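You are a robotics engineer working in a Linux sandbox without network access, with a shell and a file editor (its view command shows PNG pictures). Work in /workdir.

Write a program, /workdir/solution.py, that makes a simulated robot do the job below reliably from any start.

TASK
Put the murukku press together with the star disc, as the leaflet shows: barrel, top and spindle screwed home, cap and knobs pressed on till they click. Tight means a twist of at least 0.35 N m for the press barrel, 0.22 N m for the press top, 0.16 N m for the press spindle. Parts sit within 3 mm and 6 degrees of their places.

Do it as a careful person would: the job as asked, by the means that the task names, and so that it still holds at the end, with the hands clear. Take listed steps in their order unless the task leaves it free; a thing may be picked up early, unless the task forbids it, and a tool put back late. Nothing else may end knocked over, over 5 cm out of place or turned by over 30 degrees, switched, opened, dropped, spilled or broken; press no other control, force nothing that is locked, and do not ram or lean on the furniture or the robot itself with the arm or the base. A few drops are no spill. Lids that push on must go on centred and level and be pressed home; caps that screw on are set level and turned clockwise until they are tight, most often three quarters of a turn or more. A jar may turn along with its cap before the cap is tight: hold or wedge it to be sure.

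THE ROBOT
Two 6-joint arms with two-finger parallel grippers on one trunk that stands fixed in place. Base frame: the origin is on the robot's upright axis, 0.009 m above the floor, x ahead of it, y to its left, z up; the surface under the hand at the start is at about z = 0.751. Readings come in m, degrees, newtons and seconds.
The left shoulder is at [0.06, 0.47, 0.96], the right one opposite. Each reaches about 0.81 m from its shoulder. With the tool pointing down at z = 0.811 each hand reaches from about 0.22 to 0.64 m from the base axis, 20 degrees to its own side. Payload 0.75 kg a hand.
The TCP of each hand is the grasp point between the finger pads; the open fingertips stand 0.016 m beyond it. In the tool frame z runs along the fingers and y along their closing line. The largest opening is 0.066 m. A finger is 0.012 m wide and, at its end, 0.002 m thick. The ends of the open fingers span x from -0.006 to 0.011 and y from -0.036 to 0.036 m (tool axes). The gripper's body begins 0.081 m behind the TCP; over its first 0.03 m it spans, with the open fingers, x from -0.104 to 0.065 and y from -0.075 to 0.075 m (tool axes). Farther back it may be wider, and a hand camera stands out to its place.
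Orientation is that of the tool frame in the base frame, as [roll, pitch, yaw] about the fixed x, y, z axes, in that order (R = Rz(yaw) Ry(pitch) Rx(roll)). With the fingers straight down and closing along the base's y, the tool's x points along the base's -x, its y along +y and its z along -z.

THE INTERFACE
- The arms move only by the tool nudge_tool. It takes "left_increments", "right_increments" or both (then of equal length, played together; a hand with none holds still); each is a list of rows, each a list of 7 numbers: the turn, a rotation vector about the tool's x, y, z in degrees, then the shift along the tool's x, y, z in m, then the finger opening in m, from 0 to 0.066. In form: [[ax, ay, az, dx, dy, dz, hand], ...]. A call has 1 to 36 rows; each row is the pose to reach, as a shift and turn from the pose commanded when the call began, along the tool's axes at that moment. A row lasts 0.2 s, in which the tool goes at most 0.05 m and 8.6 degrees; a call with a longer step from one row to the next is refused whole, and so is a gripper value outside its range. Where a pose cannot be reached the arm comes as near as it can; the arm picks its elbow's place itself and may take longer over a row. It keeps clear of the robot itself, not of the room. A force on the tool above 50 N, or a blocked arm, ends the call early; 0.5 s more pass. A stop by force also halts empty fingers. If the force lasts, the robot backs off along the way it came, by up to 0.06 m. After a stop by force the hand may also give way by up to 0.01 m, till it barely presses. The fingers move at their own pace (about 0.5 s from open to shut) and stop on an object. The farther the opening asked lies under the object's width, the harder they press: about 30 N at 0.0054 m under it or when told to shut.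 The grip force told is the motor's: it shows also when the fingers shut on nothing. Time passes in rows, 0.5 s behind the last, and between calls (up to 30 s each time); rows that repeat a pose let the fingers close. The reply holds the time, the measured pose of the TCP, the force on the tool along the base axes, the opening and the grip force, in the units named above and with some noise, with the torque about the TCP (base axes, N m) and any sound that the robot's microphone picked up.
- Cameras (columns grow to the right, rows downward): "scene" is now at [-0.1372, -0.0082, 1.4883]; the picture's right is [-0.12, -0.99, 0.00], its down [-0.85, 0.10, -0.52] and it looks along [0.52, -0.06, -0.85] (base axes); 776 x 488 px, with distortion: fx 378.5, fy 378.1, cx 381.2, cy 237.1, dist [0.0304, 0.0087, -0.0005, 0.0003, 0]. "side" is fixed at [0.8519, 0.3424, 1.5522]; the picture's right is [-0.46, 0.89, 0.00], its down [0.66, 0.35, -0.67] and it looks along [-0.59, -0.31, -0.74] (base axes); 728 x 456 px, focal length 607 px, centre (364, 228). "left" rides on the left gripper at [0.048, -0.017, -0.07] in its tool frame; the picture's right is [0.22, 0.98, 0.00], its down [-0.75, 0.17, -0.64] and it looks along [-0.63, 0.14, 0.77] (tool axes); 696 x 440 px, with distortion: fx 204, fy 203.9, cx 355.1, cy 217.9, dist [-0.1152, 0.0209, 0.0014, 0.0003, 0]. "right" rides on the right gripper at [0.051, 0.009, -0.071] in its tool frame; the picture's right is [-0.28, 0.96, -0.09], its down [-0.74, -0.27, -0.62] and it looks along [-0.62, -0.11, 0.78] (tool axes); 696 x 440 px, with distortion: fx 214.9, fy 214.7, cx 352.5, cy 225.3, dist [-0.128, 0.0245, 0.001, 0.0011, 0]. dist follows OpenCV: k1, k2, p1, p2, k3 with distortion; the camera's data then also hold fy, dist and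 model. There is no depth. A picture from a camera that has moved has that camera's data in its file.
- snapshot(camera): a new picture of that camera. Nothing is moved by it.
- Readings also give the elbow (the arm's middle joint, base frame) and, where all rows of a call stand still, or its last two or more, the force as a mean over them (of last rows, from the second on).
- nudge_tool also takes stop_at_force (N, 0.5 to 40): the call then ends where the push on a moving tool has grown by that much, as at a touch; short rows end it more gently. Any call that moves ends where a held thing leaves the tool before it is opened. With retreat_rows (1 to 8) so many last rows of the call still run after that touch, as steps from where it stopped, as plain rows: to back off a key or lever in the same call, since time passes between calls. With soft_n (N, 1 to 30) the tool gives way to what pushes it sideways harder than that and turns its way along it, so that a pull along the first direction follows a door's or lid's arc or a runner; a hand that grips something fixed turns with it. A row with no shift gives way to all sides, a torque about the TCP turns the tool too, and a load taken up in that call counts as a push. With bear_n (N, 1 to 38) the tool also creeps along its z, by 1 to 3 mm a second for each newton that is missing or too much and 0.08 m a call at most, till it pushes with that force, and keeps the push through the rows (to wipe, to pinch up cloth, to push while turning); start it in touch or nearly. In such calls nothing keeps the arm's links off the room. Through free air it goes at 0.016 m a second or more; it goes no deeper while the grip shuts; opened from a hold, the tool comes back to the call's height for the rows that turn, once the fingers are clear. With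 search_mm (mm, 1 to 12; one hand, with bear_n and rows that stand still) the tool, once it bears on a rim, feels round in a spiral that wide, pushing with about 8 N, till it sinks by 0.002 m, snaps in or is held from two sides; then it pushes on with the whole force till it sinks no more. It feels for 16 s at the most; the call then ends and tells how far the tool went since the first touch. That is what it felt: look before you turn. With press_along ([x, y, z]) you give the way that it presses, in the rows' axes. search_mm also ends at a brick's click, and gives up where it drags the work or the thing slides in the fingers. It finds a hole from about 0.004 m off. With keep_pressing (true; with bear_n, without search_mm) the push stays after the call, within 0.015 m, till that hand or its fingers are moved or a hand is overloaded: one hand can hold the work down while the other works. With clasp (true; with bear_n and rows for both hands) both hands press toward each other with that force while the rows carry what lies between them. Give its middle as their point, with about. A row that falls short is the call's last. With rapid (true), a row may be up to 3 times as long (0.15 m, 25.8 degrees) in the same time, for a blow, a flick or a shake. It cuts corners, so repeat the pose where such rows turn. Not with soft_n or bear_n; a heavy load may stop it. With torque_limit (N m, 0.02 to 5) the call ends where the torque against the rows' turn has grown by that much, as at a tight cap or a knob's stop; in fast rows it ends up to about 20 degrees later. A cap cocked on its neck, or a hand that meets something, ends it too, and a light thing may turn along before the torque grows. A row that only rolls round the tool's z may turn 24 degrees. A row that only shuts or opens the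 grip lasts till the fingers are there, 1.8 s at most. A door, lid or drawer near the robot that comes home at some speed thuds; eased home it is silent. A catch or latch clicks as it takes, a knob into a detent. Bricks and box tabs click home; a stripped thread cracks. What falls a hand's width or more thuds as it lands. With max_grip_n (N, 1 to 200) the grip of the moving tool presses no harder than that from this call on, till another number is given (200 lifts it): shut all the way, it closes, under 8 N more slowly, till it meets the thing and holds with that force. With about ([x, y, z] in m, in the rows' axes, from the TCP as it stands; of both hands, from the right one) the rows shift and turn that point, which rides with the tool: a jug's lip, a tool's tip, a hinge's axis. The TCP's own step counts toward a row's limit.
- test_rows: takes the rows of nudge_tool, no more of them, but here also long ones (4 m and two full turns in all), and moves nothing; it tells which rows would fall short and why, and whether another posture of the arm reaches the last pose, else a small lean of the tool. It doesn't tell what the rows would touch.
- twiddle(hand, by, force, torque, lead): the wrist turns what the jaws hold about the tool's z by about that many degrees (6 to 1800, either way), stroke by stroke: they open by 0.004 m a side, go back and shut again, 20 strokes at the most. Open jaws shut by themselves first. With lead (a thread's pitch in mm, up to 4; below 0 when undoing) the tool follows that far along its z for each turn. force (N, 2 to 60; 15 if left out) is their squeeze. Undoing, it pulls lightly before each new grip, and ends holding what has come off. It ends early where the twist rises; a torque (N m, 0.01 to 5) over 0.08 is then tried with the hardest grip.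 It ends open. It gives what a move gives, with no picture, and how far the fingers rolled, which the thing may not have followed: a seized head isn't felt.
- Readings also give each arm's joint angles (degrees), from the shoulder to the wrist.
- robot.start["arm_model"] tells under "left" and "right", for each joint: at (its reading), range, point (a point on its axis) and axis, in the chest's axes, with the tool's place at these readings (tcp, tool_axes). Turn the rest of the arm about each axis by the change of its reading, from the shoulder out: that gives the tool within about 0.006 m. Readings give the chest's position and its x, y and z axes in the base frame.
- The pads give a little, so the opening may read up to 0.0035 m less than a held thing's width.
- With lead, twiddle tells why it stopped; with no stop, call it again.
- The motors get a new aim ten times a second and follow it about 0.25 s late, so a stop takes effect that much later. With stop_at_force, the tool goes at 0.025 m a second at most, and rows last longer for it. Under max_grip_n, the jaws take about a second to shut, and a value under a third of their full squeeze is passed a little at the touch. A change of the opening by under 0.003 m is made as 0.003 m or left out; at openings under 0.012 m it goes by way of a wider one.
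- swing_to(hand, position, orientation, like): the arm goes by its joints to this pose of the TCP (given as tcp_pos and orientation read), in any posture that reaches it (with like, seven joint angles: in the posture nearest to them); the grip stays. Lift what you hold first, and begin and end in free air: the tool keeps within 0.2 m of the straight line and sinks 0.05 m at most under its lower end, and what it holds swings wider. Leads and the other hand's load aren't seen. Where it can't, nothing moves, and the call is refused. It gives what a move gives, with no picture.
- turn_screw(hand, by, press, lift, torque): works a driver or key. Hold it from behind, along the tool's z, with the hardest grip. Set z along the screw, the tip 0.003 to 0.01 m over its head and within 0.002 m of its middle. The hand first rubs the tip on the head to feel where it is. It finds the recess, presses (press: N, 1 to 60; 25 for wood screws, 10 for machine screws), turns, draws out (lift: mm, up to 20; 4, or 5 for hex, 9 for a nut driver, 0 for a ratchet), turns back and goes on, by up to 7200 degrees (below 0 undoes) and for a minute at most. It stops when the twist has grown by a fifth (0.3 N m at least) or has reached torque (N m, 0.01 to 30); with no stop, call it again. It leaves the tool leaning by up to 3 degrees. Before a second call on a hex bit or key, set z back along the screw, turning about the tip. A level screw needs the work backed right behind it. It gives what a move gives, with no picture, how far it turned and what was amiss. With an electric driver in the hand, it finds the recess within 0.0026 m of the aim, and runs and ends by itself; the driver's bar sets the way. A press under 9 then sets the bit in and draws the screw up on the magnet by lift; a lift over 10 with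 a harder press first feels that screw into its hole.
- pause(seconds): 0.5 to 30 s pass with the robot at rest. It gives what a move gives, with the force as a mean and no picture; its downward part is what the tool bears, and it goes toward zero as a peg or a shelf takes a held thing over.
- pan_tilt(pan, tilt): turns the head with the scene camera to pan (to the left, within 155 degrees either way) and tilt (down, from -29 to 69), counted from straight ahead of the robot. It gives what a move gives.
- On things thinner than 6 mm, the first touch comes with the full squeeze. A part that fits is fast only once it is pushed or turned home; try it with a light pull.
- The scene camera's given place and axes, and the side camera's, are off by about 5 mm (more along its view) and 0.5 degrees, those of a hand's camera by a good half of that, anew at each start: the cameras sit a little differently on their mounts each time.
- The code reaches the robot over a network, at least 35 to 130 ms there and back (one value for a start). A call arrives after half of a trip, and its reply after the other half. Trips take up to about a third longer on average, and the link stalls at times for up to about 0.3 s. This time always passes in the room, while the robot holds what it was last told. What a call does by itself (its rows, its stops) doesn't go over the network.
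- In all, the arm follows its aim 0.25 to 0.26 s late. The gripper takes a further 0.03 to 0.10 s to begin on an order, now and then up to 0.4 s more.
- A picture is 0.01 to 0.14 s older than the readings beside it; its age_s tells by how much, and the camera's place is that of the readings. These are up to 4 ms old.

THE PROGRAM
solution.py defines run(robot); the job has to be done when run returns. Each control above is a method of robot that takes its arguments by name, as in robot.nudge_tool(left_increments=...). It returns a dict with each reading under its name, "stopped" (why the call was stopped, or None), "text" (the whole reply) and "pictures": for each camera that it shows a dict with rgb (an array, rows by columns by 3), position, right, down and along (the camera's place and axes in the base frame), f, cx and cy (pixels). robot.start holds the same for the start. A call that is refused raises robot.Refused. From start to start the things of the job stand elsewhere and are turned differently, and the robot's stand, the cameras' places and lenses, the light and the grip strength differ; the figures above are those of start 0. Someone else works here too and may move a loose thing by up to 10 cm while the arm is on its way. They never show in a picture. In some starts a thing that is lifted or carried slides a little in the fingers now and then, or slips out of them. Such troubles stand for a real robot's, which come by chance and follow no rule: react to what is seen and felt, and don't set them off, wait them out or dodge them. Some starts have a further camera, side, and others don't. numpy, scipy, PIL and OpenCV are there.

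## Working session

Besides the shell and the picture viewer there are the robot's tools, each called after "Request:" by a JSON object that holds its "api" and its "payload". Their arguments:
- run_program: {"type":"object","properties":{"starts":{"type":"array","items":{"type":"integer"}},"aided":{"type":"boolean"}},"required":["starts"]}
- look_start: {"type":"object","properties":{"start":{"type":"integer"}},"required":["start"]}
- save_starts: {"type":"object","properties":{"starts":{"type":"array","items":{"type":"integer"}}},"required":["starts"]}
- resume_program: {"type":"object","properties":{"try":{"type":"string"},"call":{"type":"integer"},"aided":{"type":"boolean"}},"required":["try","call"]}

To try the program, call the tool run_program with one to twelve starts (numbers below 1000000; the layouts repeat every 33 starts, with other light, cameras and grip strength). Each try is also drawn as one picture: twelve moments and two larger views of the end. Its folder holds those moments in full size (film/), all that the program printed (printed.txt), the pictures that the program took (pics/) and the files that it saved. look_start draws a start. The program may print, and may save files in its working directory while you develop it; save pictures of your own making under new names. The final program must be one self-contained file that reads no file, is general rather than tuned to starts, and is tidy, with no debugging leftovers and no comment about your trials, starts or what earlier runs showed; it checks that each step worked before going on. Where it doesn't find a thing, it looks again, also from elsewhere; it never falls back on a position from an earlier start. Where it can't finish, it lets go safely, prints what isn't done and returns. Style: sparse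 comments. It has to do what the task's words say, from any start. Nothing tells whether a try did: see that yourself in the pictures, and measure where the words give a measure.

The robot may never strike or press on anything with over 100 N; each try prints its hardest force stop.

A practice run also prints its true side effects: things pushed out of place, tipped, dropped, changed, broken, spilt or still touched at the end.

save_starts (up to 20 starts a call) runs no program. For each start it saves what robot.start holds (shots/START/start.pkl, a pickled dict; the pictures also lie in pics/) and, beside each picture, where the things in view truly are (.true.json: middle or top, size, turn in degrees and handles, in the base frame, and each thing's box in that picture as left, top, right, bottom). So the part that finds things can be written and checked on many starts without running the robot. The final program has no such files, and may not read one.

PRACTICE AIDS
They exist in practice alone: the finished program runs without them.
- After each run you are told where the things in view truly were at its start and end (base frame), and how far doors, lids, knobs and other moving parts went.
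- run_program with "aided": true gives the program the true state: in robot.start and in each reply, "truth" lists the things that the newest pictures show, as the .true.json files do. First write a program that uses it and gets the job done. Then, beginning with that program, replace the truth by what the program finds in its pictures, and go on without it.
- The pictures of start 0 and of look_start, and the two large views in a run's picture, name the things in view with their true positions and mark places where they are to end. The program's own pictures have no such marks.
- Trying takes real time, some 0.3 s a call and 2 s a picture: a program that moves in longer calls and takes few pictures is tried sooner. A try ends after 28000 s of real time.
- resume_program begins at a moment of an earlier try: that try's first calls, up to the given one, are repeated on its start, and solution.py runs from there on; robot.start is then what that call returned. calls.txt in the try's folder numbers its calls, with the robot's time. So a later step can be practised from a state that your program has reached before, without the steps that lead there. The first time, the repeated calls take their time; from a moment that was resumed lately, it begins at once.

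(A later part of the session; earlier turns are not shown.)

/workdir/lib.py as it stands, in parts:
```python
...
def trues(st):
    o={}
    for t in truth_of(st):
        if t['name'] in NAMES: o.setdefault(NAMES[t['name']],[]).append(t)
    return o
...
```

```bash
cd /workdir && cat src/40_arm.py src/45_bench.py src/50_survey.py
```

```text
# ---------------------------------------------------------------- moving

class Arm(Chain):
    """Drives one arm in joint space, allowing for the joints' friction and softness."""
    SAG = np.array([0, 3.47, 1.78, 9.4, 5.0, 0]) * DEG
    FRICTION = np.array([[0.145, 0.415, 0.39, 0.06, 0.157, 0.13], [0, 1.81, 0, 3.3, 2.0, 0]]) * DEG
    STIFFNESS = np.array([43, 200, 227, 10.4, 37, 10.4])

    def __init__(self, bot, name):
        super().__init__(bot.robot.start, name)
        self.bot = bot
        self.q = self.joints(bot.reply)
        self.aim, self.bias, self.going = self.q.copy(), np.zeros(6), np.zeros(6)
        self.asked = WIDE
        self.plans = []
        self.eye = View(bot.reply['pictures'][name], self, self.q, WIDE).relative(self.at)
        self.parked = self.solve(pose([0.3, 0.5 * self.side, 1.08], DOWN))

    @property
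    def at(self):
        return self.tool(self.q)

    @property
    def opening(self):
        return self.bot.reply[self.name + '_opening']

    @property
    def other(self):
        return self.bot.arms[self.side > 0]

    def balls(self, q, opening, load=None):
        """The centres and radii of balls that make up the hand, its load and the forearm, in each posture."""
        balls = hand_balls(opening)
        if load:
            balls = np.vstack([balls, np.pad(load.skin(), ((0, 0), (0, 1)))])
        elbow, wrist, _ = self.links(q)
        forearm = wrist[:, None] + np.linspace(0, 1, 7)[:, None] * (elbow - wrist)[:, None]
        return np.concatenate([apply(self.tool(q), balls[:, :3]), forearm], 1), np.r_[balls[:, 3], [0.05] * 7]

    def send(self, aims, **options):
        """Plays joint aims as rows, with more rows between those that lie too far apart."""
        rows, last = [], self.aim
        for aim in aims:
            step = step_between(self.nominal(last), self.nominal(aim))
            count = int(max(norm(step[:3]) / 0.046, norm(step[3:]) / (8 * DEG))) + 1
            rows += list(np.linspace(last, aim, count + 1)[1:])
            last = aim
        for first in range(0, len(rows), 36):
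            part = np.array(rows[first:first + 36])
            steps = inverse(self.nominal(self.aim)) @ self.nominal(part)
            table = np.c_[turn_of(rot(steps)) / DEG, pos(steps), np.full(len(part), self.asked)]
            self.aim = part[-1]
            reply = self.bot.call('nudge_tool', **{self.name + '_increments': table.tolist()}, **options)
            if reply['stopped']:
                self.aim = self.q.copy()
                return reply['stopped']
        return None

    def bending(self, q, wrench):
        """How far the aims have to lie beyond the joints for the tool to exert this force and torque."""
        return self.jacobian(q).T @ wrench / self.STIFFNESS

    def aims_for(self, path):
        """The aims lead the joints by the sag under the arm's weight and by the friction."""
        elbow, wrist, tool = self.links(path[:, None] + np.vstack([np.zeros(6), 1e-5 * np.eye(6)]))
        height = (0.29 * elbow + 0.467 * wrist + 0.243 * pos(tool))[..., 2]
        aims = []
        for q, last, load in zip(path, [self.q, *path], (height[:, 1:] - height[:, :1]) / 1e-5):
            self.going = np.clip(self.going + (q - last) / (0.02 * DEG), -1, 1)
            aims.append(q + self.bias + self.SAG * load + self.going * (self.FRICTION[0] + self.FRICTION[1] * abs(load)))
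        return aims

    def follow(self, path, rest=2, **options):
        aims = self.aims_for(np.array(path))
        return self.send(aims + rest * aims[-1:], **options)

    def swing(self, goal):
        """Goes straight in joint space."""
        self.bias = np.zeros(6)
        aim = self.aims_for(goal[None])[0]
        t = self.nominal(aim)
        try:
            reply = self.bot.call('swing_to', hand=self.name, position=pos(t).tolist(),
                                  orientation=Rotation.from_matrix(rot(t)).as_euler('xyz', degrees=True).tolist(),
                                  like=np.insert(aim * self.signs / DEG, 2, 0).tolist())
        except self.bot.robot.Refused:
            return self.follow(np.linspace(self.q, goal, int(abs(goal - self.q).max() / (4 * DEG)) + 2)[1:])
        self.aim = self.q.copy() if reply['stopped'] else aim
        return reply['stopped']

    def line_to(self, target, pace=0.01):
        start = self.at
        step = step_between(start, target)
        count = int(max(norm(step[:3]) / pace, norm(step[3:]) / (6 * DEG))) + 1
        return self.solve(np.array([nudged(start, step * k / count) for k in range(1, count + 1)]), self.q[4])

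    def move(self, target, pace=0.01):
        return self.follow(self.line_to(target, pace))

    def settle(self, target, point=None, across=0.3 * MM, up=0.8 * MM, tries=10):
        """Brings a point of the tool (given at the target) home, by the joints that can do it most finely."""
        lever = 0 * X if point is None else point - pos(target)
        weigh = np.block([[np.eye(3), -skew(lever)], [np.zeros((3, 3)), np.eye(3)]])
        weigh /= np.array([across, across, up, 0.7 * DEG, 0.7 * DEG, 1.0 * DEG])[:, None]
        choices = grid(*[[0, 1]] * 6)[1:]
        for _ in range(tries):
            miss = weigh @ step_between(self.at, target)
            if max(norm(miss[:2]), abs(miss[2]), norm(miss[3:])) < 1:
                return True
            effect = weigh @ self.jacobian(self.q)
            moves = np.linalg.pinv(effect * choices[:, None]) @ miss
            scatter = choices * (0.025 * DEG + 0.1 * abs(np.sign(moves) - self.going) * self.FRICTION[0])
            left = norm(moves @ effect.T - miss) ** 2 + norm(scatter * norm(effect.T)) ** 2
            goal = self.q + moves[np.argmin(left)]
            self.follow([goal], 1)
        return False

    def grip(self, opening, force=200):
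        self.asked = float(np.clip(opening, 0, WIDE))
        self.send([self.aim] * 2, max_grip_n=force)
        return self.opening

    def look(self):
        if not self.bot.still:
            self.bot.call('pause', seconds=0.5)
        picture = self.bot.call('snapshot', camera=self.name)['pictures'][self.name]
        return View(picture, self, self.q, self.opening)


class Bot:
    def __init__(self, robot):
        self.robot, self.reply, self.still = robot, robot.start, True
        self.arms = [Arm(self, 'left'), Arm(self, 'right')]

    def call(self, control, **arguments):
        reply = getattr(self.robot, control)(**arguments)
        if 'left_joint angles' in reply:
            self.reply, self.still = reply, control != 'swing_to'
            for arm in self.arms:
                arm.q = arm.joints(reply)
        return reply

    def look(self):
        return View(self.call('snapshot', camera='scene')['pictures']['scene'])


# ---------------------------------------------------------------- room to move

CLUTTER = 0.12
PAD = np.array([3, 0, 16]) * MM
# Where each part is gripped: height and width there, and how far the fingertips reach past that point (mm).
HOLDS = {'disc': (1.2, 47.5, 3.5), 'barrel': (48, 50, 9), 'piston': (65, 20, 6), 'top': (28, 26, 4),
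         'spindle': (55, 22, 5), 'handle': (7.5, 21.8, 4), 'cap': (7, 17.6, 3), 'knob': (20, 22.8, 6)}


class Bench:
    """The table and what stands on it."""

    def __init__(self):
        self.level, self.scale, self.card, self.front = ROUGH_TABLE, 1.0, None, None
        self.press, self.loose, self.boards = [], [], []
        self.unseen = CLUTTER

    @property
    def solids(self):
        return self.press + self.loose

    @property
    def middle(self):
        """A frame amid the work, square to the leaflet."""
        return pose([*pos(self.card)[:2], self.level], about(2, heading_of(-axis_of(self.card)))) @ pose([-0.085, -0.12, 0])

    def distance(self, points, skip=()):
        on_card = (points - pos(self.card)) @ rot(self.card)
        card = np.max([abs(on_card[..., 0]) - CARD_WIDTH / 2, on_card[..., 2],
                       points[..., 2] - pos(self.card)[2] - CARD_HEIGHT * np.cos(CARD_LEAN)], 0)
        trunk = np.maximum(points[..., 0] - 0.19, points[..., 2] - 0.845)
        least = np.min([points[..., 2] - self.level - self.unseen, card - 2 * MM, trunk], 0)
        for thing in self.solids + self.boards:
            if thing not in skip:
                near = ((points - thing.middle) ** 2).sum(-1) < (thing.extent + 0.05) ** 2
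                least[near] = np.minimum(least[near], thing.distance(points[near]))
        return least

    def gaps(self, arm, q, opening, load=None, skip=()):
        """The distances of the hand's, the forearm's and a load's points from everything else."""
        points, radii = arm.balls(q, opening, load)
        least = self.distance(points, skip)
        others, sizes = arm.other.balls(np.vstack([arm.other.q, *arm.other.plans]), WIDE)
        for size in (0, 0.017, 0.03, 0.05):
            tree = cKDTree(others[:, abs(sizes - size) < 0.004].reshape(-1, 3))
            least = np.minimum(least, tree.query(points, distance_upper_bound=0.13)[0] - size - 0.008)
        return least - radii

    def cost(self, arm, tools, opening, rises=(0,), skip=()):
        """How awkward it is to come straight down to each tool pose; infinite where that can't be done."""
        wrist, total = arm.solve(tools)[:, 4], np.zeros(len(tools))
        for rise in rises:
            slack = arm.slack(arm.solve(shifted(tools, rise * Z), wrist))
            total = np.maximum(total, np.where(slack < 0, np.inf, 1.5 * np.exp(-abs(slack) / (8 * DEG))))
        for rise in rises:
            left = np.isfinite(total)
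            gaps = self.gaps(arm, arm.solve(shifted(tools[left], rise * Z), wrist[left]), opening, skip=skip)
            total[left] += np.where(gaps.min(1) < 0.5 * MM, np.inf, 0.1 * np.exp(-abs(gaps) / (4 * MM)).sum(1))
        return total

    def route(self, arm, goal, load=None):
        """Joint waypoints to the goal that keep clear of everything."""
        def raised(q, rise):
            for back in np.linspace(0, 0.2, 11):
                t = arm.tool(q)
                via = arm.solve(shifted(t, rise * Z - back * unit((pos(t) - arm.shoulder) * [1, 1, 0])), q[4])
                if via[2] > arm.crook + 16 * DEG:
                    return via if arm.slack(via) > 0 and abs(via - q).max() < 1.5 else np.r_[via[:3], q[3:]]
            return q

        ends = self.gaps(arm, np.array([arm.q, goal]), arm.opening, load).min(1)
        options = []
        for first, last in sorted(grid(*[[0, 0.06, 0.13, 0.22, 0.3]] * 2).tolist(), key=sum):
            way = [arm.q] + [raised(q, rise) for q, rise in ((arm.q, first), (goal, last)) if rise] + [goal]
            path = np.vstack([np.linspace(a, b, int(abs(b - a).max() / (3 * DEG)) + 6) for a, b in zip(way, way[1:])])
            tips = pos(arm.tool(path))
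            wanted = np.min([ends[0] + 0.2 * norm(tips - tips[0]), ends[1] + 0.2 * norm(tips - tips[-1])], 0) - MM
            spare = (self.gaps(arm, path, arm.opening, load).min(1) - np.minimum(wanted, 0.022)).min()
            if spare > 0:
                return way[1:]
            options.append((spare, way[1:]))
        spare, way = max(options, key=lambda option: option[0])
        if spare < -0.012:
            raise Trouble('there is no free way for the arm')
        return way

    def go(self, arm, goal, load=None):
        for via in self.route(arm, goal, load):
            arm.swing(via)


def grasps(thing, leans, spins):
    """Tool poses (leans, spins) in a part's frame. The lean is between the fingers and the part's axis."""
    height, _, bite = HOLDS[thing.kind]
    r = about(2, spins) @ about(1, -np.asarray(leans, float))[:, None] @ DOWN
    return pose(height * MM * thing.scale * Z - r @ (PAD - bite * MM * Z), r)


def width_of(thing):
    return HOLDS[thing.kind][1] * MM * thing.scale


# ---------------------------------------------------------------- looking round

def look_for_card(bot):
    for pan, tilt in ((0, 47), (15, 40), (-15, 40), (0, 55)):
        bot.call('pan_tilt', pan=pan, tilt=tilt)
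        bot.call('pause', seconds=0.5)
        view = bot.look()
        card, contrast = find_card(view)
        if contrast > 12:
            return view, card
    raise Trouble('the leaflet is not to be seen')


def steepness(eye, points):
    """The weight of a view for mapping these points from above."""
    return np.clip(unit(eye - points)[..., 2] - 0.62, 0, 1)


def viewpoints(bench, arm, spots, count, heights, marks=None):
    """Varied postures from which the hand's camera covers these spots of the table, and shows the marks."""
    chance, tries = np.random.default_rng(), 90 * count
    p = chance.choice(spots, tries) + chance.uniform([-0.06, -0.06, heights[0]], [0.06, 0.06, heights[1]], (tries, 3))
    yaw, lean, roll = chance.uniform([-100, -38, -28], [100, 28, 28], (tries, 3)).T * DEG
    q = arm.solve(pose(p, about(2, heading_of(p - arm.shoulder)) @ about(1, -lean) @ about(0, roll) @ about(2, yaw) @ DOWN), 1)
    q = q[arm.slack(q) > 3 * DEG]
    q = q[bench.gaps(arm, q, WIDE).min(1) > 0.025]
    tools = arm.tool(q)
    cover = arm.eye.shows(apply(inverse(tools), spots)) * steepness(pos(tools @ arm.eye.pose)[:, None], spots)
    bonus = 1 if marks is None else 0.3 + np.sqrt(arm.eye.shows(apply(inverse(tools), marks)).mean(1))
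    chosen = []
    for lot in np.array_split(np.arange(len(q)), count)[:len(q)]:
        gain = bonus * (cover / (0.15 + cover[chosen].sum(0)) ** 1.5).sum(1)
        chosen.append(lot[gain[lot].argmax()])
    return q[sorted(chosen, key=lambda k: -arm.side * q[k, 0])]


def sweep(bench, arm, postures):
    views = []
    for q in postures:
        bench.go(arm, q)
        views.append(arm.look())
    bench.go(arm, arm.parked)
    return views


def look_round(bot, bench, count):
    views = []
    marks = apply(bench.card, grid(np.linspace(-0.18, 0.18, 6), np.linspace(0.03, 0.27, 4), [0]))
    for arm in bot.arms:
        spots = apply(bench.middle, grid(np.arange(-0.13, 0.22, 0.03), arm.side * np.arange(-0.04, 0.5, 0.03), [0]))
        spots = spots[(spots - pos(bench.card)) @ axis_of(bench.card) > -0.03 if arm.side > 0 else slice(None)]
        views += sweep(bench, arm, viewpoints(bench, arm, spots, count, (0.16, 0.22), marks))
    return views
```

```bash
cd /workdir && cat src/55_find.py; cat tmp/d3.py; cat dev/s1.py dev/rec.py lib.py mk.sh py
```

```text
# ---------------------------------------------------------------- finding things

# Spans of redness and yellowness.
BRASS, GREY, WOOD = [(0.08, 0.2), (0.45, 1.3)], [(-0.08, -0.12), (0.06, 0.05)], [(0.2, -0.05), (0.45, 0.32)]
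# Each loose thing's colour and the tilts at which it can rest, with the plainest to see first.
LOOKS = {'disc': (BRASS, [0]), 'top': (BRASS, [0, 90, 180]), 'piston': (GREY, [0, 100, 180]),
         'barrel': (BRASS, [0, 92, 180]), 'holder': (None, [0]), 'bottle cap': (None, [0, 90]),
         'handle': (GREY, [0, 90, 180]), 'cap': (GREY, [0, 90, 180]), 'knob': (WOOD, [0, 88, 180]),
         'spindle': (GREY, [0, 76, 84, 96])}


def resting(kind, scale):
    """The thing in each way that it can lie, with its middle over the origin."""
    for tilt in LOOKS[kind][1]:
        thing = Thing(kind, pose(r=about(0, tilt * DEG)), scale)
        flat = shifted(thing.at, -thing.middle * [1, 1, 0] - thing.skin()[:, 2].min() * Z)
        period = 2 * np.pi if tilt % 180 else np.pi if kind == 'handle' else 0.01
        for yaw in np.arange(0, period, min(6 * MM / thing.extent, 0.3)):
            yield thing.moved(pose(r=about(2, yaw)) @ flat)


def stencil(thing, count=40):
    """Points, channels and weights that tell the thing from above; edges of each direction count alike."""
    points, tangents = thing.edges(np.array([0.001, 0, 0.6]), 2 * MM)
    angle = 2 * heading_of(tangents)
    rarity = np.cumsum(1 / np.exp(1.5 * np.cos(angle - angle[:, None])).sum(1))
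    edge = np.searchsorted(rarity, np.arange(0.5, count) / count * rarity[-1])
    speckled = thing.kind == 'spindle' and thing.tilt > 0.5
    body = apply(thing.at, grid([-4 * MM, 0, 4 * MM], [0], np.linspace(0.05, 0.95, 12 * speckled) * thing.height))
    return (np.vstack([points[edge], points[edge], body]), np.repeat([0, 1, 2], [count, count, len(body)]),
            np.r_[np.cos(angle[edge]), -np.sin(angle[edge]), np.ones(len(body))] / count)


class Relief:
    """The edges on which several views agree, in level layers over the table."""
    CELL = np.array([1.5, 1.5, 3]) * MM

    def __init__(self, views, corner, size):
        self.corner = corner
        nx, ny, layers = (np.array(size) / self.CELL / [8, 8, 1]).astype(int)
        self.grain = np.zeros((layers, 3, 8 * nx, 8 * ny), np.float32)
        for k, layer in enumerate(self.grain):
            nodes = grid(8 * np.arange(-1, nx + 1) + 3.5, 8 * np.arange(-1, ny + 1) + 3.5, [k]) * self.CELL
            nodes = apply(corner, nodes).reshape(nx + 2, ny + 2, 3)
            total = np.full(layer.shape[1:], 0.15, np.float32)
            for view in views:
                steep = steepness(pos(view.pose), nodes)
                used = np.flatnonzero(steep.any(0))
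                if len(used) > 3:
                    pixels, weight = (cv2.resize(np.float32(m[:, used]), None, fx=8, fy=8)[8:-8, 8:-8]
                                      for m in (view.project(nodes), steep))
                    weight *= cv2.remap(view.free, pixels, None, cv2.INTER_NEAREST)
                    tone = tone_of(cv2.remap(view.rgb, pixels, None, cv2.INTER_LINEAR))
                    span = slice(8 * used[0], 8 * used[-2])
                    layer[..., span] += weight * grain_of(tone, 0.03)
                    total[:, span] += weight
            layer /= total

    def cells(self, points):
        return apply(inverse(self.corner), points) / self.CELL

    def erase(self, points):
        """Drops the edges over and under a body that is known."""
        outline = cv2.convexHull(np.int32(self.cells(points).round()[:, [1, 0]].copy()))
        keep = np.ones(self.grain.shape[2:], np.uint8)
        self.grain *= cv2.erode(cv2.fillConvexPoly(keep, outline, 0), np.ones((3, 3)))

    def line_strength(self, frames):
        """How clear an edge runs along each frame's y."""
        cells = self.cells(apply(frames, grid([0], np.arange(-0.4, 0.4, 0.01), [0])))
        return -sample(self.grain[round(cells[0, 0, 2]), 0], cells[..., [1, 0]]).mean(1)

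    def candidates(self, shapes, levels, count):
        """The scores and places where one of these shapes, set on one of these levels, fits best."""
        shape, found = self.grain.shape[2:], []
        for thing in shapes:
            points, channels, weights = stencil(thing)
            for level in levels:
                lift = (level - pos(self.corner)[2]) * Z
                score = np.zeros(shape, np.float32)
                for (*cell, k), channel, weight in zip(((points + lift) / self.CELL).round().astype(int), channels, weights):
                    into, source = (tuple(slice(max(s * d, 0), n + min(s * d, 0)) for d, n in zip(cell, shape)) for s in (-1, 1))
                    cv2.scaleAdd(self.grain[min(k, len(self.grain) - 1), channel][source], weight, score[into], score[into])
                for _ in range(count):
                    _, best, _, (j, i) = cv2.minMaxLoc(score)
                    cv2.circle(score, (j, i), 8, 0, -1)
                    found.append((best, thing.moved(self.corner @ shifted(thing.at, self.CELL * [i, j, 0] + lift))))
        chosen = []
        for best, thing in sorted(found, key=lambda pair: -pair[0]):
            near = [t for _, t in chosen if norm(thing.middle - t.middle) < thing.extent]
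            same = any(norm(thing.middle - t.middle) < 0.012 and axis_of(thing.at) @ axis_of(t.at) > 0.7 for t in near)
            if len(near) < 4 and not same:
                chosen.append((best, thing))
            if len(chosen) == count:
                break
        return chosen


def nearest_views(views, point, count=8):
    return sorted((v for v in views if v.shows(point)), key=lambda v: v.scale_at(point))[:count]


def tones_at(points, view):
    return np.log(sample(view.rgb, view.project(points[view.shows(points)])) + 20.0)


def balance_white(views, chain, card):
    paper = apply(card, grid(np.linspace(-0.19, 0.19, 16), np.linspace(0.02, 0.27, 12), [0]))
    tones = np.vstack([tones_at(paper, v) for v in views if v.chain is chain])
    tones = tones[tones.max(1) < np.log(270)]
    chain.white = np.median(tones - tones[:, 1:2], 0)


def miscolour(thing, views):
    """How far the thing's colour, against the leaflet's white, lies from what it should be."""
    span = LOOKS[thing.kind][0]
    points = thing.middle + 0.6 * (thing.skin() - thing.middle)
    hue = np.median(-np.diff(np.vstack([tones_at(points, v) - v.chain.white for v in views] + [0 * X])), 0)
    return norm(hue - np.clip(hue, *span)) if span else 0


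def starriness(disc, views):
    """The star disc has a hole in its middle and nothing round it; the others have holes or a slot farther out."""
    spots = grid(*[np.arange(-16, 16.1, 0.8) * MM] * 2, [2.5 * MM])
    radius, points = norm(spots[:, :2]) / MM, apply(disc.at, spots * disc.scale)
    tones = [tones_at(points, v) for v in views if v.shows(points).all()] or [0 * points]
    marks = norm(np.mean([t - np.median(t, 0) for t in tones], 0))
    return marks[radius < 4].mean() / (np.percentile(marks[(radius > 9) & (radius < 16)], 95) + 0.01)


def find_fixtures(bench, relief, views):
    """The stand, which gives the table's height and the parts' size, the boards and the table's front edge."""
    sizes = [Thing('stand', pose(), scale) for scale in np.arange(0.88, 1.14, 0.02)]
    score, stand = relief.candidates(sizes, bench.level + np.arange(-18, 22, 3) * MM, 1)[0]
    if score < 0.25:
        raise Trouble('the stand is not to be seen')
    stand = stand.fitted(nearest_views(views, stand.middle, 12), 3 * MM, growth=0.02)
    bench.level, bench.scale, bench.press = pos(stand.at)[2], stand.scale, [stand.moved(pose(pos(stand.at)))]
    x, yaw = grid(np.arange(-0.185, -0.08, MM), np.arange(-6, 6, 0.2) * DEG).T
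    fronts = bench.middle @ pose(x[:, None] * X, about(2, yaw))
    bench.front = fronts[relief.line_strength(fronts).argmax()]
    shapes = [Thing('board', pose(r=about(2, yaw * DEG)), scale)
              for scale, yaw in grid(np.arange(0.88, 1.15, 0.02), np.arange(75, 105, 1.5))]
    bench.boards = []
    for score, board in relief.candidates(shapes, [bench.level], 8):
        if len(bench.boards) < 2 and all(norm(board.middle - b.middle) > 0.2 for b in bench.boards):
            bench.boards.append(board.fitted(nearest_views(views, board.middle, 12), (X + Y) * 2 * MM, Z * DEG, growth=0.01))
            note('board', score)


def find_loose(bench, relief, views, kinds):
    """As many of these things as the views show, wherever and however they lie."""
    relief.erase(apply(bench.card, grid([-0.21, 0.21], [0, 0.5], [0])))
    relief.erase(apply(bench.front, grid([-0.2, -0.02], [-0.7, 0.7], [0])))
    stand, bench.loose = bench.press[0], []
    relief.erase(Thing('top', stand.at, 1.2 * stand.scale).skin())
    for kind in filter(kinds.count, LOOKS):
        heights = [0, 8, 17] if kind == 'disc' else [0, 8, 14] if kind in ('cap', 'knob') else [0, 8]
        rated, count = [], kinds.count(kind)
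        for score, thing in relief.candidates(resting(kind, bench.scale), stand.point(0)[2] + np.array(heights) * MM * bench.scale,
                                              6 + 4 * count):
            near = nearest_views(views, thing.middle)
            level = kind != 'handle' and np.sin(thing.tilt) < 0.1
            thing = thing.fitted(near, 3 * MM, 0 if level else 5 * DEG, others=bench.solids)
            merit = thing.agreement(near, bench.solids) + 0.6 * score - 1.5 * miscolour(thing, near)
            if abs(bench.distance(thing.skin()).min()) < (12 if kind == 'disc' else 5) * MM:
                rated.append((merit, thing))
        for merit, thing in sorted(rated, key=lambda pair: -pair[0]):
            if all(norm(thing.middle - t.middle) > 0.016 and t.distance(thing.skin()).min() > -4 * MM for t in bench.loose):
                note(kind, merit, count)
                if count and merit > 0.42:
                    bench.loose.append(thing)
                    relief.erase(thing.skin())
                    count -= 1
                else:
                    break
from lib import *
for d in sys.argv[1:]:
    V,ch,card,_=surveyed('runs/026_start'+d); V=V[1:]; T=trues(int(d)); [balance_white(V,c,card) for c in ch.values()]; NOTES.clear()
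    bench=Bench(); bench.card=card; bench.unseen=0; t0=time.process_time()
    R=Relief(V,bench.middle@pose([-.19,-.58,-.021]),(.42,1.1,.129)); find_fixtures(bench,R,V); find_loose(bench,R,V,list(LOOKS)+['disc','disc','knob'])
    off=bench.press[0].middle-T['stand'][0]['centre']
    print(d,'%.0fs'%(time.process_time()-t0),'worst %.1f'%max(min(norm(t.middle-off-x['centre']) for x in T[t.kind])/MM for t in bench.loose if t.kind in T),len(bench.loose),' '.join(('%s %d' if n[2:]!=(0,) else '%.0s/%d')%(n[0][:3],100*n[1]) for n in NOTES),'star',np.array([starriness(t,nearest_views(V,t.middle)) for t in bench.loose if t.kind=='disc']))
    pickle.dump((bench.level,bench.scale,bench.card,bench.front,[[(t.kind,t.at,t.scale) for t in l] for l in(bench.press,bench.loose,bench.boards)]),open('tmp/b%s.pkl'%d,'wb'))
    F=bench.middle@pose([.18,.46,.014],about(2,np.pi)); P=apply(F,grid(np.arange(255),np.arange(780),[0])*.0013).reshape(255,780,3); S=0;W=1e-6
    for v in V: px=v.project(P); w=steepness(pos(v.pose),P)**2*sample(v.free,px,0); S=S+sample(v.rgb,px)*w[...,None]; W=W+w
    im=np.uint8(S/W[...,None]); pr=lambda p:apply(inverse(F),p)[:,1::-1]/.0013; draw(im,pr,bench.solids+bench.boards,lambda t:t.middle+[.001,0,2],(0,60,255))
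    cv2.line(im,*np.int32(pr(apply(bench.front,grid([0],[-.6,.6],[0])))),(255,0,0)); cv2.imwrite('tmp/m%s.png'%d,im)
def run(robot):
    robot = Rec(robot); bot = Bot(robot); bench = Bench()
    for a in bot.arms: a.swing(a.parked)
    head, bench.card = look_for_card(bot); say('card', pos(bench.card), find_card(head)[1])
    views = [head] + look_round(bot, bench, 14)
    t = _time.process_time(); c, tb, n = calibrate(views, bot.arms, bench.card)
    say(len(views), len(c), len(tb), n, 'cpu', t, _time.process_time(), 'clock', bot.reply['clock'])
    import resource; say('MB', resource.getrusage(0).ru_maxrss / 1e3)

import pickle as _pk, os as _os, traceback as _tb, time as _time
np.set_printoptions(precision=2, suppress=True, linewidth=220)
class Rec:
    def __init__(s, robot):
        s._r = robot; s.Refused = robot.Refused; s.start = dict(robot.start); s.n = 0; s.f = open('log.pkl', 'wb'); s.truth = {}
        s._log('start', {}, s.start)
    def _log(s, name, kw, rep):
        r = dict(rep); r['pictures'] = {c: {k: v for k, v in p.items() if k != 'rgb'} for c, p in (rep.get('pictures') or {}).items()}
        if rep.get('truth'): s.truth = rep['truth']
        _pk.dump((s.n, name, kw, r), s.f); s.f.flush()
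    def __getattr__(s, name):
        def f(**kw):
            s.n += 1; rep = getattr(s._r, name)(**kw); s._log(name, kw, rep); return rep
        return f
_out = open('out.txt', 'w')
def _fmt(x): return "%.3g" % x if isinstance(x, (float, np.floating)) else "(" + " ".join(map(_fmt, x)) + ")" if isinstance(x, (tuple, list)) else str(x)
def say(*a): print(*map(_fmt, a), file=_out, flush=True)
import glob as _g, pickle, time, sys, os
for _f in sorted(_g.glob('/workdir/src/[0-9]*.py')): exec(compile(open(_f).read(), _f, 'exec'))
np.set_printoptions(precision=2,suppress=True,linewidth=200)
from tmp.tab import load as truth_of
def readlog(dir):
    L=[]; f=open(dir+'/log.pkl','rb')
    while True:
        try: L.append(pickle.load(f))
        except EOFError: break
    files={c:sorted(_g.glob(f'{dir}/pics/*_{c}.png'),key=lambda x:int(os.path.basename(x).split('_')[0])) for c in('left','right','scene','side')}
    for l in L:
        for c,p in l[3]['pictures'].items(): p['file']=files[c].pop(0) if files[c] else None
    return L
def logviews(L,ch):
    V=[]
    for n,name,kw,r in L:
        if 'left_joint angles' in r: last=r
        for c,p in r['pictures'].items():
            if name=='start': continue
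            k=ch.get(c); v=View(dict(p,rgb=cv2.imread(p['file'])[...,::-1]),k,k and k.joints(last),k and last[c+'_opening']); v.n=n; v.truth=r.get('truth'); v.file=p['file']; V.append(v)
    return V
def mont(ims,c,f='/workdir/tmp/a.png'):
    H=max(i.shape[0] for i in ims);W=max(i.shape[1] for i in ims);n=-(-len(ims)//c); o=np.zeros((n*H,c*W,3),np.uint8)
    for k,i in enumerate(ims): o[k//c*H:k//c*H+i.shape[0],k%c*W:k%c*W+i.shape[1]]=i
    cv2.imwrite(f,o[...,::-1])
def surveyed(dir):
    """calibrated survey views, cached"""
    L=readlog(dir); st=L[0][3]; ch={n:Chain(st,n) for n in('left','right')}
    V=logviews(L,ch); V=V[:29]; f=dir+'/cal.pkl'
    if not os.path.exists(f):
        card=find_card(V[0])[0]; r=calibrate(V,list(ch.values()),card); pickle.dump((card,r,[v.pose for v in V],{n:c.errors for n,c in ch.items()}),open(f,'wb'))
    card,r,P,E=pickle.load(open(f,'rb'))
    for v,p in zip(V,P): v.pose=p
    for n in ch: ch[n].errors=E[n]
    for v in V[1:]: v.mask_fingers()
    return V,ch,card_through(r[0],card),r
NAMES={'press stand':'stand','star disc':'disc','pinhole disc':'disc','ribbon disc':'disc','press piston':'piston','cross handle':'handle','press barrel':'barrel','press top':'top','press spindle':'spindle','spindle cap':'cap','wooden knob':'knob','disc board':'tray','spindle board':'board'}
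def trues(st):
    o={}
    for t in truth_of(st):
        if t['name'] in NAMES: o.setdefault(NAMES[t['name']],[]).append(t)
    return o
NOTES=[]
def note(*a): NOTES.append(a)
def draw(im,proj,things,eye,col=(255,0,0),sp=.001):
    for t in things:
        for u in proj(t.edges(eye(t),sp)[0]).round().astype(int):
            if 0<=u[1]<im.shape[0] and 0<=u[0]<im.shape[1]: im[u[1],u[0]]=col
#!/bin/sh
cd /workdir && cat src/[0-9]*.py dev/rec.py "$@" > solution.py && python -m py_compile solution.py
#!/bin/sh
cd /workdir; rm -f tmp/a.png; OMP_NUM_THREADS=1 OPENBLAS_NUM_THREADS=1 PYTHONPATH=/workdir:$PYTHONPATH exec python "$@"
```

```bash
cd /workdir && cat src/30_calib.py; cat dev/aid.py
```

```text
# ---------------------------------------------------------------- self-calibration

CARD_WIDTH, CARD_HEIGHT, CARD_LEAN = 0.42, 0.297, 0.52


def card_pose(x, y, yaw, z):
    """The leaflet's frame: origin amid its lower edge, x to the right, y up the page."""
    return pose(np.stack(np.broadcast_arrays(x, y, z), -1), about(2, yaw - 90 * DEG) @ about(0, 90 * DEG - CARD_LEAN))


def card_rim(inset):
    u = np.linspace(-1, 1, 14) * (CARD_WIDTH / 2 - 0.01)
    v = np.linspace(0.01, CARD_HEIGHT - 0.01, 12)
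    return np.vstack([grid(u, [inset, CARD_HEIGHT - inset], [0]),
                      grid([inset - CARD_WIDTH / 2, CARD_WIDTH / 2 - inset], v, [0])])


def find_card(view):
    """The leaflet's pose, and by how much its margin is whiter than what lies round it."""
    white = view.rgb.min(2).astype(np.float32)
    face = grid(np.linspace(-0.19, 0.19, 7), np.linspace(0.02, 0.27, 5), [0])
    tries = grid(np.arange(0.36, 0.8, 0.012), np.arange(-0.4, 0.5, 0.012), np.arange(-24, 25, 3) * DEG)
    for step in (0.012, 0.005, 0.002):
        t = card_pose(*tries.T, ROUGH_TABLE)
        inner, outer, paper = (np.vstack([sample(white, view.project(apply(some, p))) for some in np.array_split(t, 50)])
                               for p in (card_rim(max(step, 0.004)), card_rim(-max(step, 0.004)), face))
        contrast = np.clip(inner - outer, -30, 50).mean(1)
        best = np.argmax(contrast + 0.2 * paper.mean(1))
        tries = tries[best] + grid(*[np.arange(-4, 5)] * 3) * [0.4 * step, 0.4 * step, 2 * step]
    return t[best], contrast[best]


def plane_features(view, plane, size, pitch):
    """SIFT features of a view that is laid flat onto a plane: their places in it and their descriptors."""
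    w, h = (int(s / pitch) for s in size)
    cells = grid(np.arange(h), np.arange(w), [0])[:, [1, 0, 2]] * pitch
    pixels = view.project(apply(plane, cells)).reshape(h, w, 2)
    flat = sample(cv2.cvtColor(view.rgb, cv2.COLOR_RGB2GRAY), pixels, cv2.INTER_CUBIC)
    mask = cv2.erode(sample(view.free, pixels, cv2.INTER_NEAREST), np.ones((9, 9)))
    keys, codes = cv2.SIFT_create(900, contrastThreshold=0.02).detectAndCompute(flat, mask)
    small = [i for i, k in enumerate(keys) if k.size < 14]
    if len(small) < 8:
        return np.zeros((0, 2)), None
    return (np.array([keys[i].pt for i in small]) - 0.25) * pitch, codes[small]


def match_features(first, second, tolerance):
    (p, d), (q, e) = first, second
    if d is None or e is None:
        return np.zeros((0, 2), int)
    cost = (d * d).sum(1)[:, None] + (e * e).sum(1) - 2 * d @ e.T
    cost[(abs(p[:, :1] - q[:, 0]) > 0.07) | (abs(p[:, 1:] - q[:, 1]) > 0.07)] = 4e5
    best, mate = np.partition(cost, 1, axis=1), cost.argmin(1)
    mutual = cost.argmin(0)[mate] == np.arange(len(p))
    good = np.flatnonzero(mutual & (best[:, 0] < np.minimum(0.55 * best[:, 1], 6e4)))
    if len(good) >= 8:
        _, inliers = cv2.findHomography(p[good] / MM, q[mate[good]] / MM, cv2.RANSAC, tolerance / MM)
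        good = good[inliers.ravel() > 0]
    return np.c_[good, mate[good]] if len(good) >= 8 else np.zeros((0, 2), int)


def plane_tracks(views, plane, size, pitch, tolerance):
    """Points near a plane that three or more views show: (view, point, ray in the camera) and the points."""
    features = [plane_features(v, plane, size, pitch) for v in views]
    first = np.cumsum([0] + [len(f[0]) for f in features])
    pairs = np.vstack([match_features(features[i], features[j], tolerance) + first[[i, j]]
                       for i in range(len(views)) for j in range(i)])
    graph = sparse.coo_matrix((np.ones(len(pairs)), pairs.T), shape=(first[-1],) * 2)
    label = connected_components(graph, directed=False)[1]
    keep = np.bincount(label)[label] >= 3
    seen_by = np.repeat(np.arange(len(views)), np.diff(first))[keep]
    spots = apply(plane, np.pad(np.vstack([f[0] for f in features])[keep], ((0, 0), (0, 1))))
    _, one, point = np.unique(label[keep], return_index=True, return_inverse=True)
    cameras = np.array([v.pose for v in views])[seen_by]
    return seen_by, point, unit(np.einsum('nji,nj->ni', rot(cameras), spots - pos(cameras))), spots[one]


def blocks(values, first_column, width):
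    """A sparse matrix with one block (rows, columns) a sighting, starting at the given columns."""
    n, rows, columns = values.shape
    index = np.broadcast_to(first_column[:, None, None] + np.arange(columns), values.shape)
    return sparse.csr_matrix((values.ravel(), index.ravel(), np.arange(n * rows + 1) * columns), (n * rows, width))


def adjust(views, chains, seen_by, point, rays, points):
    """Bundle adjustment of both arms' errors and the head camera's. Returns the points and how often each fits."""
    n = len(Chain.SPREAD)
    spread = np.r_[Chain.SPREAD, Chain.SPREAD, [6 * MM] * 3, [0.5 * DEG] * 3,
                   np.tile([0.12 * MM] * 3 + [0.03 * DEG] * 3, len(views))]
    x, first_guess = np.zeros(len(spread)), points

    def place(view, errors):
        t = view.chain.camera(view.q, view.read, errors[:n]) if view.chain else nudged(view.read, errors[:6])
        return nudged(t, errors[-6:])

    owned = [np.r_[chains.index(v.chain) * n + np.arange(n) if v.chain else 2 * n + np.arange(6),
                   2 * n + 6 * (i + 1) + np.arange(6)] for i, v in enumerate(views)]
    for scale in np.maximum(0.05 * 0.6 ** np.arange(16), 0.0012):
        cameras = np.array([place(v, x[own]) for v, own in zip(views, owned)])
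        moves = np.zeros((len(views), 6, len(x)))
        for v, own, t, move in zip(views, owned, cameras, moves):
            move[:, own] = np.array([step_between(t, place(v, x[own] + d)) for d in 1e-5 * np.eye(len(own))]).T / 1e-5
        moves = moves.reshape(-1, len(x))
        sight = points[point] - pos(cameras)[seen_by]
        seen, expected = np.einsum('nij,nj->ni', rot(cameras)[seen_by], rays), unit(sight)
        miss = expected - seen
        weight = 1 / np.sqrt(1 + (norm(miss) / scale) ** 2)[:, None, None] / 0.0015
        across = (np.eye(3) - expected[:, :, None] * expected[:, None]) / norm(sight)[:, None, None]
        jc = blocks(np.concatenate([-across, skew(seen)], 2) * weight, 6 * seen_by, 6 * len(views))
        jp = blocks(across * weight, 3 * point, points.size)
        residual = (miss * weight[:, 0]).ravel()
        hp = (jp.T @ jp + 10 * sparse.identity(points.size)).tobsr((3, 3))
        hp.data = np.linalg.inv(hp.data)
        mixed = jc.T @ jp
        gp = -jp.T @ residual - 10 * (points - first_guess).ravel()
        reduced = moves.T @ (jc.T @ jc - mixed @ hp @ mixed.T).toarray() @ moves + np.diag(spread ** -2)
        dx = np.linalg.solve(reduced, moves.T @ (-jc.T @ residual - mixed @ (hp @ gp)) - x / spread ** 2)
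        x = x + dx
        points = points + (hp @ (gp - mixed.T @ (moves @ dx))).reshape(-1, 3)
    for i, chain in enumerate(chains):
        chain.errors = x[i * n:(i + 1) * n]
    for v, own in zip(views, owned):
        v.pose = place(v, x[own])
        if v.chain:
            v.mask_fingers()
    return points, norm(miss) < 0.003


def calibrate(views, chains, card):
    """Finds the arms' errors from the print on the leaflet and the marks on the table."""
    on_card = plane_tracks(views, card @ pose([-0.24, -0.02, 0]), (0.48, 0.34), 1.0 * MM, 1.5 * MM)
    on_table = plane_tracks(views, pose([pos(card)[0] - 0.28, -0.62, ROUGH_TABLE + 0.005]), (0.54, 1.2), 1.3 * MM, 3 * MM)
    count = len(on_card[3])
    on_table[1][:] += count
    seen_by, point, rays, points = (np.concatenate(both) for both in zip(on_card, on_table))
    points, fits = adjust(views, chains, seen_by, point, rays, points)
    sure = np.bincount(point[fits], minlength=len(points)) >= 4
    return points[:count][sure[:count]], points[count:][sure[count:]], np.bincount(seen_by[fits], minlength=len(views))


def card_through(points, card):
    """The leaflet's pose, moved onto these points of its print."""
    for _ in range(3):
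        off = (points - np.median(points, 0)) @ axis_of(card)
        near = points[abs(off - np.median(off)) < 0.012]
        normal = np.linalg.svd(near - near.mean(0), full_matrices=False)[2][2]
        card = card_pose(*pos(card)[:2], wrap(heading_of(normal), np.pi), ROUGH_TABLE)
        card = shifted(card, (near.mean(0) - pos(card)) @ axis_of(card) / axis_of(card)[0] * X)
    return card
SC = {0: 1.005, 1: 1.052, 2: .98}
def aided(robot):
    robot = Rec(robot); bot = Bot(robot)
    if _os.path.exists('/workdir/tmp/resume.pkl') and robot.start['clock'] > 1:
        S = _pk.load(open('/workdir/tmp/resume.pkl', 'rb')); st = S['st']
    else:
        T = {t['name']: t for t in robot.truth}; st = {.413: 0, .407: 1, .43: 2}[T['press stand']['centre'][0]]
        S = _pk.load(open('/workdir/tmp/init%d.pkl' % st, 'rb'))
    cal = _pk.load(open('/workdir/tmp/cal.pkl', 'rb'))[st]
    bench = Bench(); bench.level, bench.scale, bench.card = S['level'], SC[st], S['card']; bench.st = st
    bench.things = [Thing(*t) for t in S['things']]
    for a in bot.arms:
        a.errors = cal[a.name]; a.tcp = np.array([-.3, .6, 0]) * MM; a.park = a.solve(pose([.3, .5 * a.side, 1.08], DOWN))
        if a.name in S: a.aim, a.asked = S[a.name]
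        else: a.swing(a.park)
    return robot, bot, bench
def mark(bot, bench, name):
    S = dict(st=bench.st, level=bench.level, card=bench.card, things=[(t.kind, t.at, t.scale) for t in bench.things], **{a.name: (a.aim, a.asked) for a in bot.arms})
    bot.call('pause', seconds=.5); _pk.dump(S, open(name + '.pkl', 'wb')); say('MARK', name, bot.robot.n)
def true(bot, name):
    for t in bot.robot.truth:
        if name in t['name'] and 'board' not in t['name'] and t['name'][:3] not in ('rib', 'pin'): say('   true', t['name'], t['centre'], 'yaw', t['yaw'], 'tilt', t['tilt'])
def extra(bot):
    r = bot.reply; ex = [l for l in r['text'].split('\n') if l.split(':')[0] not in r or 'sound' in l or 'hear' in l]
    if ex: say('   !!', bot.robot.n, ex)
def first(bench, kind): return next(t for t in bench.things if t.kind == kind)
def go(bench, arm, t, load=None, wrist=None):
    for q in bench.route(arm, arm.solve(t, wrist), load): arm.swing(q)
def force(arm): return np.r_[arm.bot.reply[arm.name + '_wrist_force'], arm.bot.reply[arm.name + '_wrist_torque']]
def choose(bot, bench, thing, goal, ideal=15, arms=None):
    leans = np.arange(-100, 101, 10) * DEG; spins = np.arange(0, 360, 180 if thing.kind == 'handle' else 15) * DEG; G = grasps(thing, leans, spins); o = min(width_of(thing) + .014, WIDE); best = (np.inf,)
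    for a in arms or bot.arms:
        c1 = bench.cost(a, (thing.at @ G).reshape(-1, 4, 4), o, (0, .02, .045)).reshape(G.shape[:2])
        c2 = bench.cost(a, (goal @ G).reshape(-1, 4, 4), o, (0, .03), [thing]).reshape(G.shape[:2])
        c = c1.min(1) + c2.min(1) + abs(leans / DEG - ideal) / 40; i = c.argmin()
        if c[i] < best[0]: best = (c[i], a, G[i, c1[i].argmin()], G[i, c2[i].argmin()], leans[i] / DEG)
    say(thing.kind, 'cost', best[0], best[1].name, 'lean', best[4]); return best[1:4]
def pick(bench, arm, thing, g):
    arm.grip(width_of(thing) + .024); t = thing.at @ g
    go(bench, arm, shifted(t, .045 * Z), wrist=arm.solve(t)[4]); arm.bot.call('pause', seconds=.5); v = arm.look()
    arm.move(shifted(t, .02 * Z)); pass
    new = thing.fitted([v, arm.look()], 1.5 * MM, 1 * DEG); say(' refit', (new.middle - thing.middle) / MM, new.match(v)); thing.at = new.at; t = thing.at @ g
    arm.grip(width_of(thing) + .014); arm.move(shifted(t, .004 * Z)); arm.move(t, .003); ok = arm.settle(t, across=MM, up=MM, tries=4); say(' at', ok, step_between(t, arm.at)[:3] / MM)
    held = thing.moved(inverse(arm.at) @ thing.at); arm.grip(0); say(' grip', arm.opening, width_of(thing), arm.bot.reply[arm.name + '_gripper_force']); bench.things.remove(thing)
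    held.at[1, 3] -= held.point(HOLDS[thing.kind][0])[1]
    arm.move(shifted(t, .045 * Z)); return inhand(arm, held)
def inhand(arm, held):
    v = arm.look().relative(arm.at); new = held.fitted([v], np.array([2, .7, 2]) * MM, np.array([2, 8, 2]) * DEG, (6, 4, 2, 1, 1))
    say(' inhand', arm.bot.robot.n, (new.middle - held.middle) / MM, step_between(held.at, new.at)[3:] / DEG, held.match(v), new.match(v)); return new
def aimed(arm, held, goal, near):
    """tool pose near `near` that puts the held thing on goal's axis"""
    a = axis_of(near @ held.at); c = np.cross(a, axis_of(goal)); r = turn(unit(c) * np.arctan2(norm(c), a @ axis_of(goal))) @ rot(near)
    return pose(pos(goal) - r @ pos(held.at), r)
def put(bench, arm, held, under, entry, g, sink, x=0):
    """entry: height on `under` (mm) at which the held part's foot meets it"""
    bot = arm.bot; goal = pose(under.point(entry, x))
    near = goal @ g; go(bench, arm, shifted(near, .05 * Z), held, arm.solve(near)[4]); views = []
    for up in (.05, .025, .012):
        w = shifted(aimed(arm, held, goal, near), up * Z); arm.move(w); views.append(arm.look()); say(' miss', step_between(w, arm.at) / U)
    held = inhand(arm, held); new = under.fitted(views, 1.5 * MM, .1 * DEG); say(' under', bot.robot.n, (new.middle - under.middle) / MM, new.match(views[0])); under.at = new.at
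    goal = pose(under.point(entry, x)); t = aimed(arm, held, goal, near)
    for d in np.arange(-2, sink + 1, 3):
        s = arm.move(shifted(t, -d * MM * Z), 1.5 * MM); e = (pos(arm.at @ held.at) - pos(goal)) / MM; say(' sink', d, s, e, force(arm)); extra(bot); tr(bot, held.kind, 'stand')
        if e[2] + d > 6: break
    arm.look()
    return held
def leave(bench, arm, held):
    th = held.moved(arm.at @ held.at); arm.grip(arm.opening + .012); extra(arm.bot); arm.move(shifted(arm.at, .04 * Z)); arm.bot.call('pause', seconds=.5); arm.look(); say(' left', arm.bot.robot.n); true(arm.bot, held.kind); true(arm.bot, 'stand'); bench.things.append(th); return th
def stroke(arm, centre, angle, drop=0, step=6, **kw):
    t0 = arm.at; n = int(abs(angle) / step) + 1
    T = np.array([pose(centre - drop * k / n * Z, about(2, -angle * DEG * k / n)) @ pose(-centre) @ t0 for k in range(1, n + 1)]); Q = arm.solve(T, arm.q[4])
    s = arm.follow(Q, **kw); extra(arm.bot); a = inverse(t0) @ pose(centre)
    say(' stroke', arm.bot.robot.n, 'slack %.0f' % (arm.slack(Q).min() / DEG), step_between(T[-1] @ a, arm.at @ a) / np.r_[[MM] * 3, [DEG] * 3], 'z %.1f' % (pos(arm.at)[2] / MM), force(arm), s); return s
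def arc(bench, arm, thing, lean):
    spins = np.arange(0, 360, 5) * DEG; T = pose(pos(thing.at)) @ grasps(thing, [lean * DEG], spins)[0]; c = bench.cost(arm, T, min(width_of(thing) + .012, WIDE)); ok = np.isfinite(c) & (arm.solve(T)[:, 4] > 0)
    s = wrap(spins[ok]) / DEG; say('arc', lean, s.min(), s.max(), len(s)); return s.min(), s.max()
def at_spin(thing, lean, spin): return pose(pos(thing.at)) @ grasps(thing, [lean * DEG], np.atleast_1d(spin) * DEG)[0]
def tr(bot, *names): say('    ', *[(t['name'].split()[-1], *[round(c * 1000) for c in t['centre']], 'yaw', t['yaw'], 'tilt', t['tilt']) for n in names for t in bot.robot.truth if t['name'].endswith(n)])
U = np.r_[[MM] * 3, [DEG] * 3]
def hold_down(bench, hel, stand, F=25):
    bot = hel.bot; hel.grip(0); h = np.arctan2(*(pos(stand.at) - hel.shoulder)[1::-1]); t1 = _time.time()
    spot, head, lean, roll = (grid(np.arange(-90, 91, 30), [-30, 0, 30], [10, 20, 30, 40], np.arange(-150, 151, 30)) * DEG).T
    r = about(2, h + head) @ about(1, -lean) @ DOWN @ about(2, roll); p = stand.point(14.2) - .064 * stand.scale * about(2, h + spot)[..., 0]
    T = pose(p - r @ PAD + .005 * Z, r); c = bench.cost(hel, T, 0, (0, .02)) + lean * 2 + abs(head); i = c.argmin(); say('helper', c[i], np.isfinite(c).sum(), np.array([spot[i], head[i], lean[i], roll[i]]) / DEG, _time.time() - t1); T = T[i]
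    go(bench, hel, shifted(T, .02 * Z)); hel.move(T); hel.settle(T, across=MM, up=2 * MM, tries=2); hel.look(); f0 = force(hel); a0, q0, t0 = hel.aim, hel.q, hel.at; say('q', q0 / DEG)
    a0 = a0 + hel.solve(shifted(t0, -.003 * Z), q0[4]) - q0
    for f in range(0, 50, 5):
        hel.send([a0 + hel.bending(q0, np.r_[0, 0, -f, 0, 0, 0])] * 4); d = step_between(t0, hel.at) / U; say('helper', f, d, force(hel) - f0)
        if force(hel)[2] - f0[2] > F: break

def screw(bench, arm, th, lean, pitch, n, grip=10):
    bot = arm.bot; lo, hi = arc(bench, arm, th, lean); lo += 10; hi -= 10; o = min(width_of(th) + .012, WIDE); arm.grip(o)
    t = at_spin(th, lean, hi)[0]; go(bench, arm, shifted(t, .03 * Z)); arm.move(t)
    for k in range(n):
        t = at_spin(th, lean, hi)[0]; say(step_between(t, arm.at) / U); arm.grip(0, grip); say(k, 'grip', arm.opening, bot.reply['clock'], int(_time.time()) % 10000); t0 = arm.at
        sp = np.linspace(hi, lo, int((hi - lo) / 7) + 2)[1:]; T = shifted(at_spin(th, lean, sp), -pitch * (hi - sp)[:, None] / 360 * Z); s = arm.follow(arm.solve(T, 1), 1, torque_limit=.08); extra(bot)
        say(' stroke', step_between(T[-1], arm.at) / U, force(arm), s); tr(bot, th.kind, 'stand')
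        th.at = shifted(th.at, -pitch * (hi - lo) / 360 * Z)
        if s: return
        arm.grip(o); arm.follow(arm.solve(at_spin(th, lean, np.linspace(lo, hi, 23)), 1), 1)
def tighten(arm, th, n):
    bot = arm.bot; arm.grip(0); a0, q0, t0 = arm.aim, arm.q, arm.at
    for k in range(1, n + 1):
        T = pose(pos(th.at), about(2, -2 * k * DEG)) @ pose(-pos(th.at)) @ t0
        arm.send([arm.aims_for(arm.solve(T, 1)[None])[0] + arm.bending(q0, np.r_[0, 0, 0, 0, 0, -min(.1 * k, .4)])] * 4)
        extra(bot); say(k, step_between(t0, arm.at) / U, force(arm)); tr(bot, th.kind, 'stand')
    arm.grip(arm.opening + .012); w = shifted(arm.at, .04 * Z); arm.move(w); say('up', step_between(w, arm.at) / U)
def push(arm, kind, levels):
    a0, q0, t0, f0 = arm.aim, arm.q, arm.at, force(arm)
    for f in levels:
        s = arm.send([a0 + arm.bending(q0, np.r_[0, 0, -f, 0, 0, 0])] * 3); extra(arm.bot); say(' push', f, s, step_between(t0, arm.at) / U, force(arm)); tr(arm.bot, kind, 'stand')
        if s: return
    arm.send([a0] * 2)
```

```bash
cd /workdir && cat > tmp/t1.py <<'E'
from lib import *
for s in range(20):
    T=trues(s); st=T['stand'][0]
    o='%2d sc %.2f '%(s,st['size'][2]/.076)
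    for k in('tray','board'):
        for t in T.get(k,[]): o+=' %s %s %s %s'%(k,(np.array(t['centre'])-st['centre'])[:2].round(3)*1e3,np.round(np.array(t['size'])*1e3),t.get('turn',t.get('yaw')))
    print(o)
print(T['tray'])
E
./py tmp/t1.py
```

```text
 0 sc 1.00  tray [-26. 217.] [234. 190.  17.] -92.0 board [   4. -203.] [221. 181.  38.] -94.0
 1 sc 1.05  tray [ 16. 216.] [212. 173.  16.] -95.0 board [   8. -220.] [232. 190.  40.] -99.0
 2 sc 0.99  tray [-37. 192.] [206. 171.  18.] -80.0 board [  53. -231.] [216. 177.  37.] -92.0
 3 sc 1.01  tray [ 10. 212.] [208. 171.  16.] -95.0 board [ -19. -231.] [222. 182.  38.] -100.0
 4 sc 1.01  tray [-42. 220.] [234. 174.  18.] -83.0 board [  26. -208.] [223. 182.  38.] -74.0
 5 sc 0.95  tray [-32. 197.] [211. 173.  17.] -82.0 board [  32. -242.] [207. 169.  36.] -86.0
 6 sc 1.01  tray [  6. 209.] [232. 190.  16.] -95.0 board [ -31. -221.] [222. 182.  38.] -96.0
 7 sc 0.97  tray [-19. 219.] [211. 171.  17.] -87.0 board [  14. -237.] [214. 176.  37.] -85.0
 8 sc 0.99  tray [ 27. 219.] [219. 189.  17.] -101.0 board [ -31. -226.] [218. 179.  38.] -111.0
 9 sc 1.01  tray [-12. 224.] [238. 181.  17.] -90.0 board [  -9. -206.] [222. 182.  38.] -90.0
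10 sc 0.97  tray [-55. 211.] [215. 174.  18.] -78.0 board [  48. -200.] [215. 176.  37.] -88.0
11 sc 1.08  tray [-63. 222.] [221. 182.  17.] -82.0 board [  21. -217.] [238. 194.  41.] -80.0
12 sc 1.03  tray [-18. 218.] [220. 188.  17.] -86.0 board [  55. -221.] [226. 185.  39.] -81.0
13 sc 0.99  tray [ 29. 219.] [214. 171.  16.] -100.0 board [ -35. -202.] [216. 177.  37.] -90.0
14 sc 0.97  tray [ 46. 195.] [207. 187.  18.] -96.0 board [  15. -222.] [213. 174.  37.] -97.0
15 sc 0.95  tray [ 11. 207.] [234. 173.  17.] -90.0 board [  17. -224.] [209. 171.  36.] -98.0
16 sc 1.04  tray [-50. 207.] [228. 183.  18.] -78.0 board [  42. -220.] [229. 187.  40.] -88.0
17 sc 0.96  tray [-64. 212.] [218. 167.  16.] -75.0 board [  43. -223.] [212. 173.  37.] -83.0
18 sc 0.97  tray [ -1. 229.] [207. 185.  18.] -88.0 board [   1. -211.] [214. 175.  37.] -78.0
19 sc 1.00  tray [ 13. 214.] [234. 184.  16.] -98.0 board [ -51. -242.] [220. 180.  38.] -91.0
[{'name': 'disc board', 'centre': [0.468, 0.189, 0.766], 'size': [0.234, 0.184, 0.016], 'yaw': -98.0, 'tilt': 0, 'foot_top_z': [0.758, 0.774], 'box': [282, 139, 462, 275]}]
```

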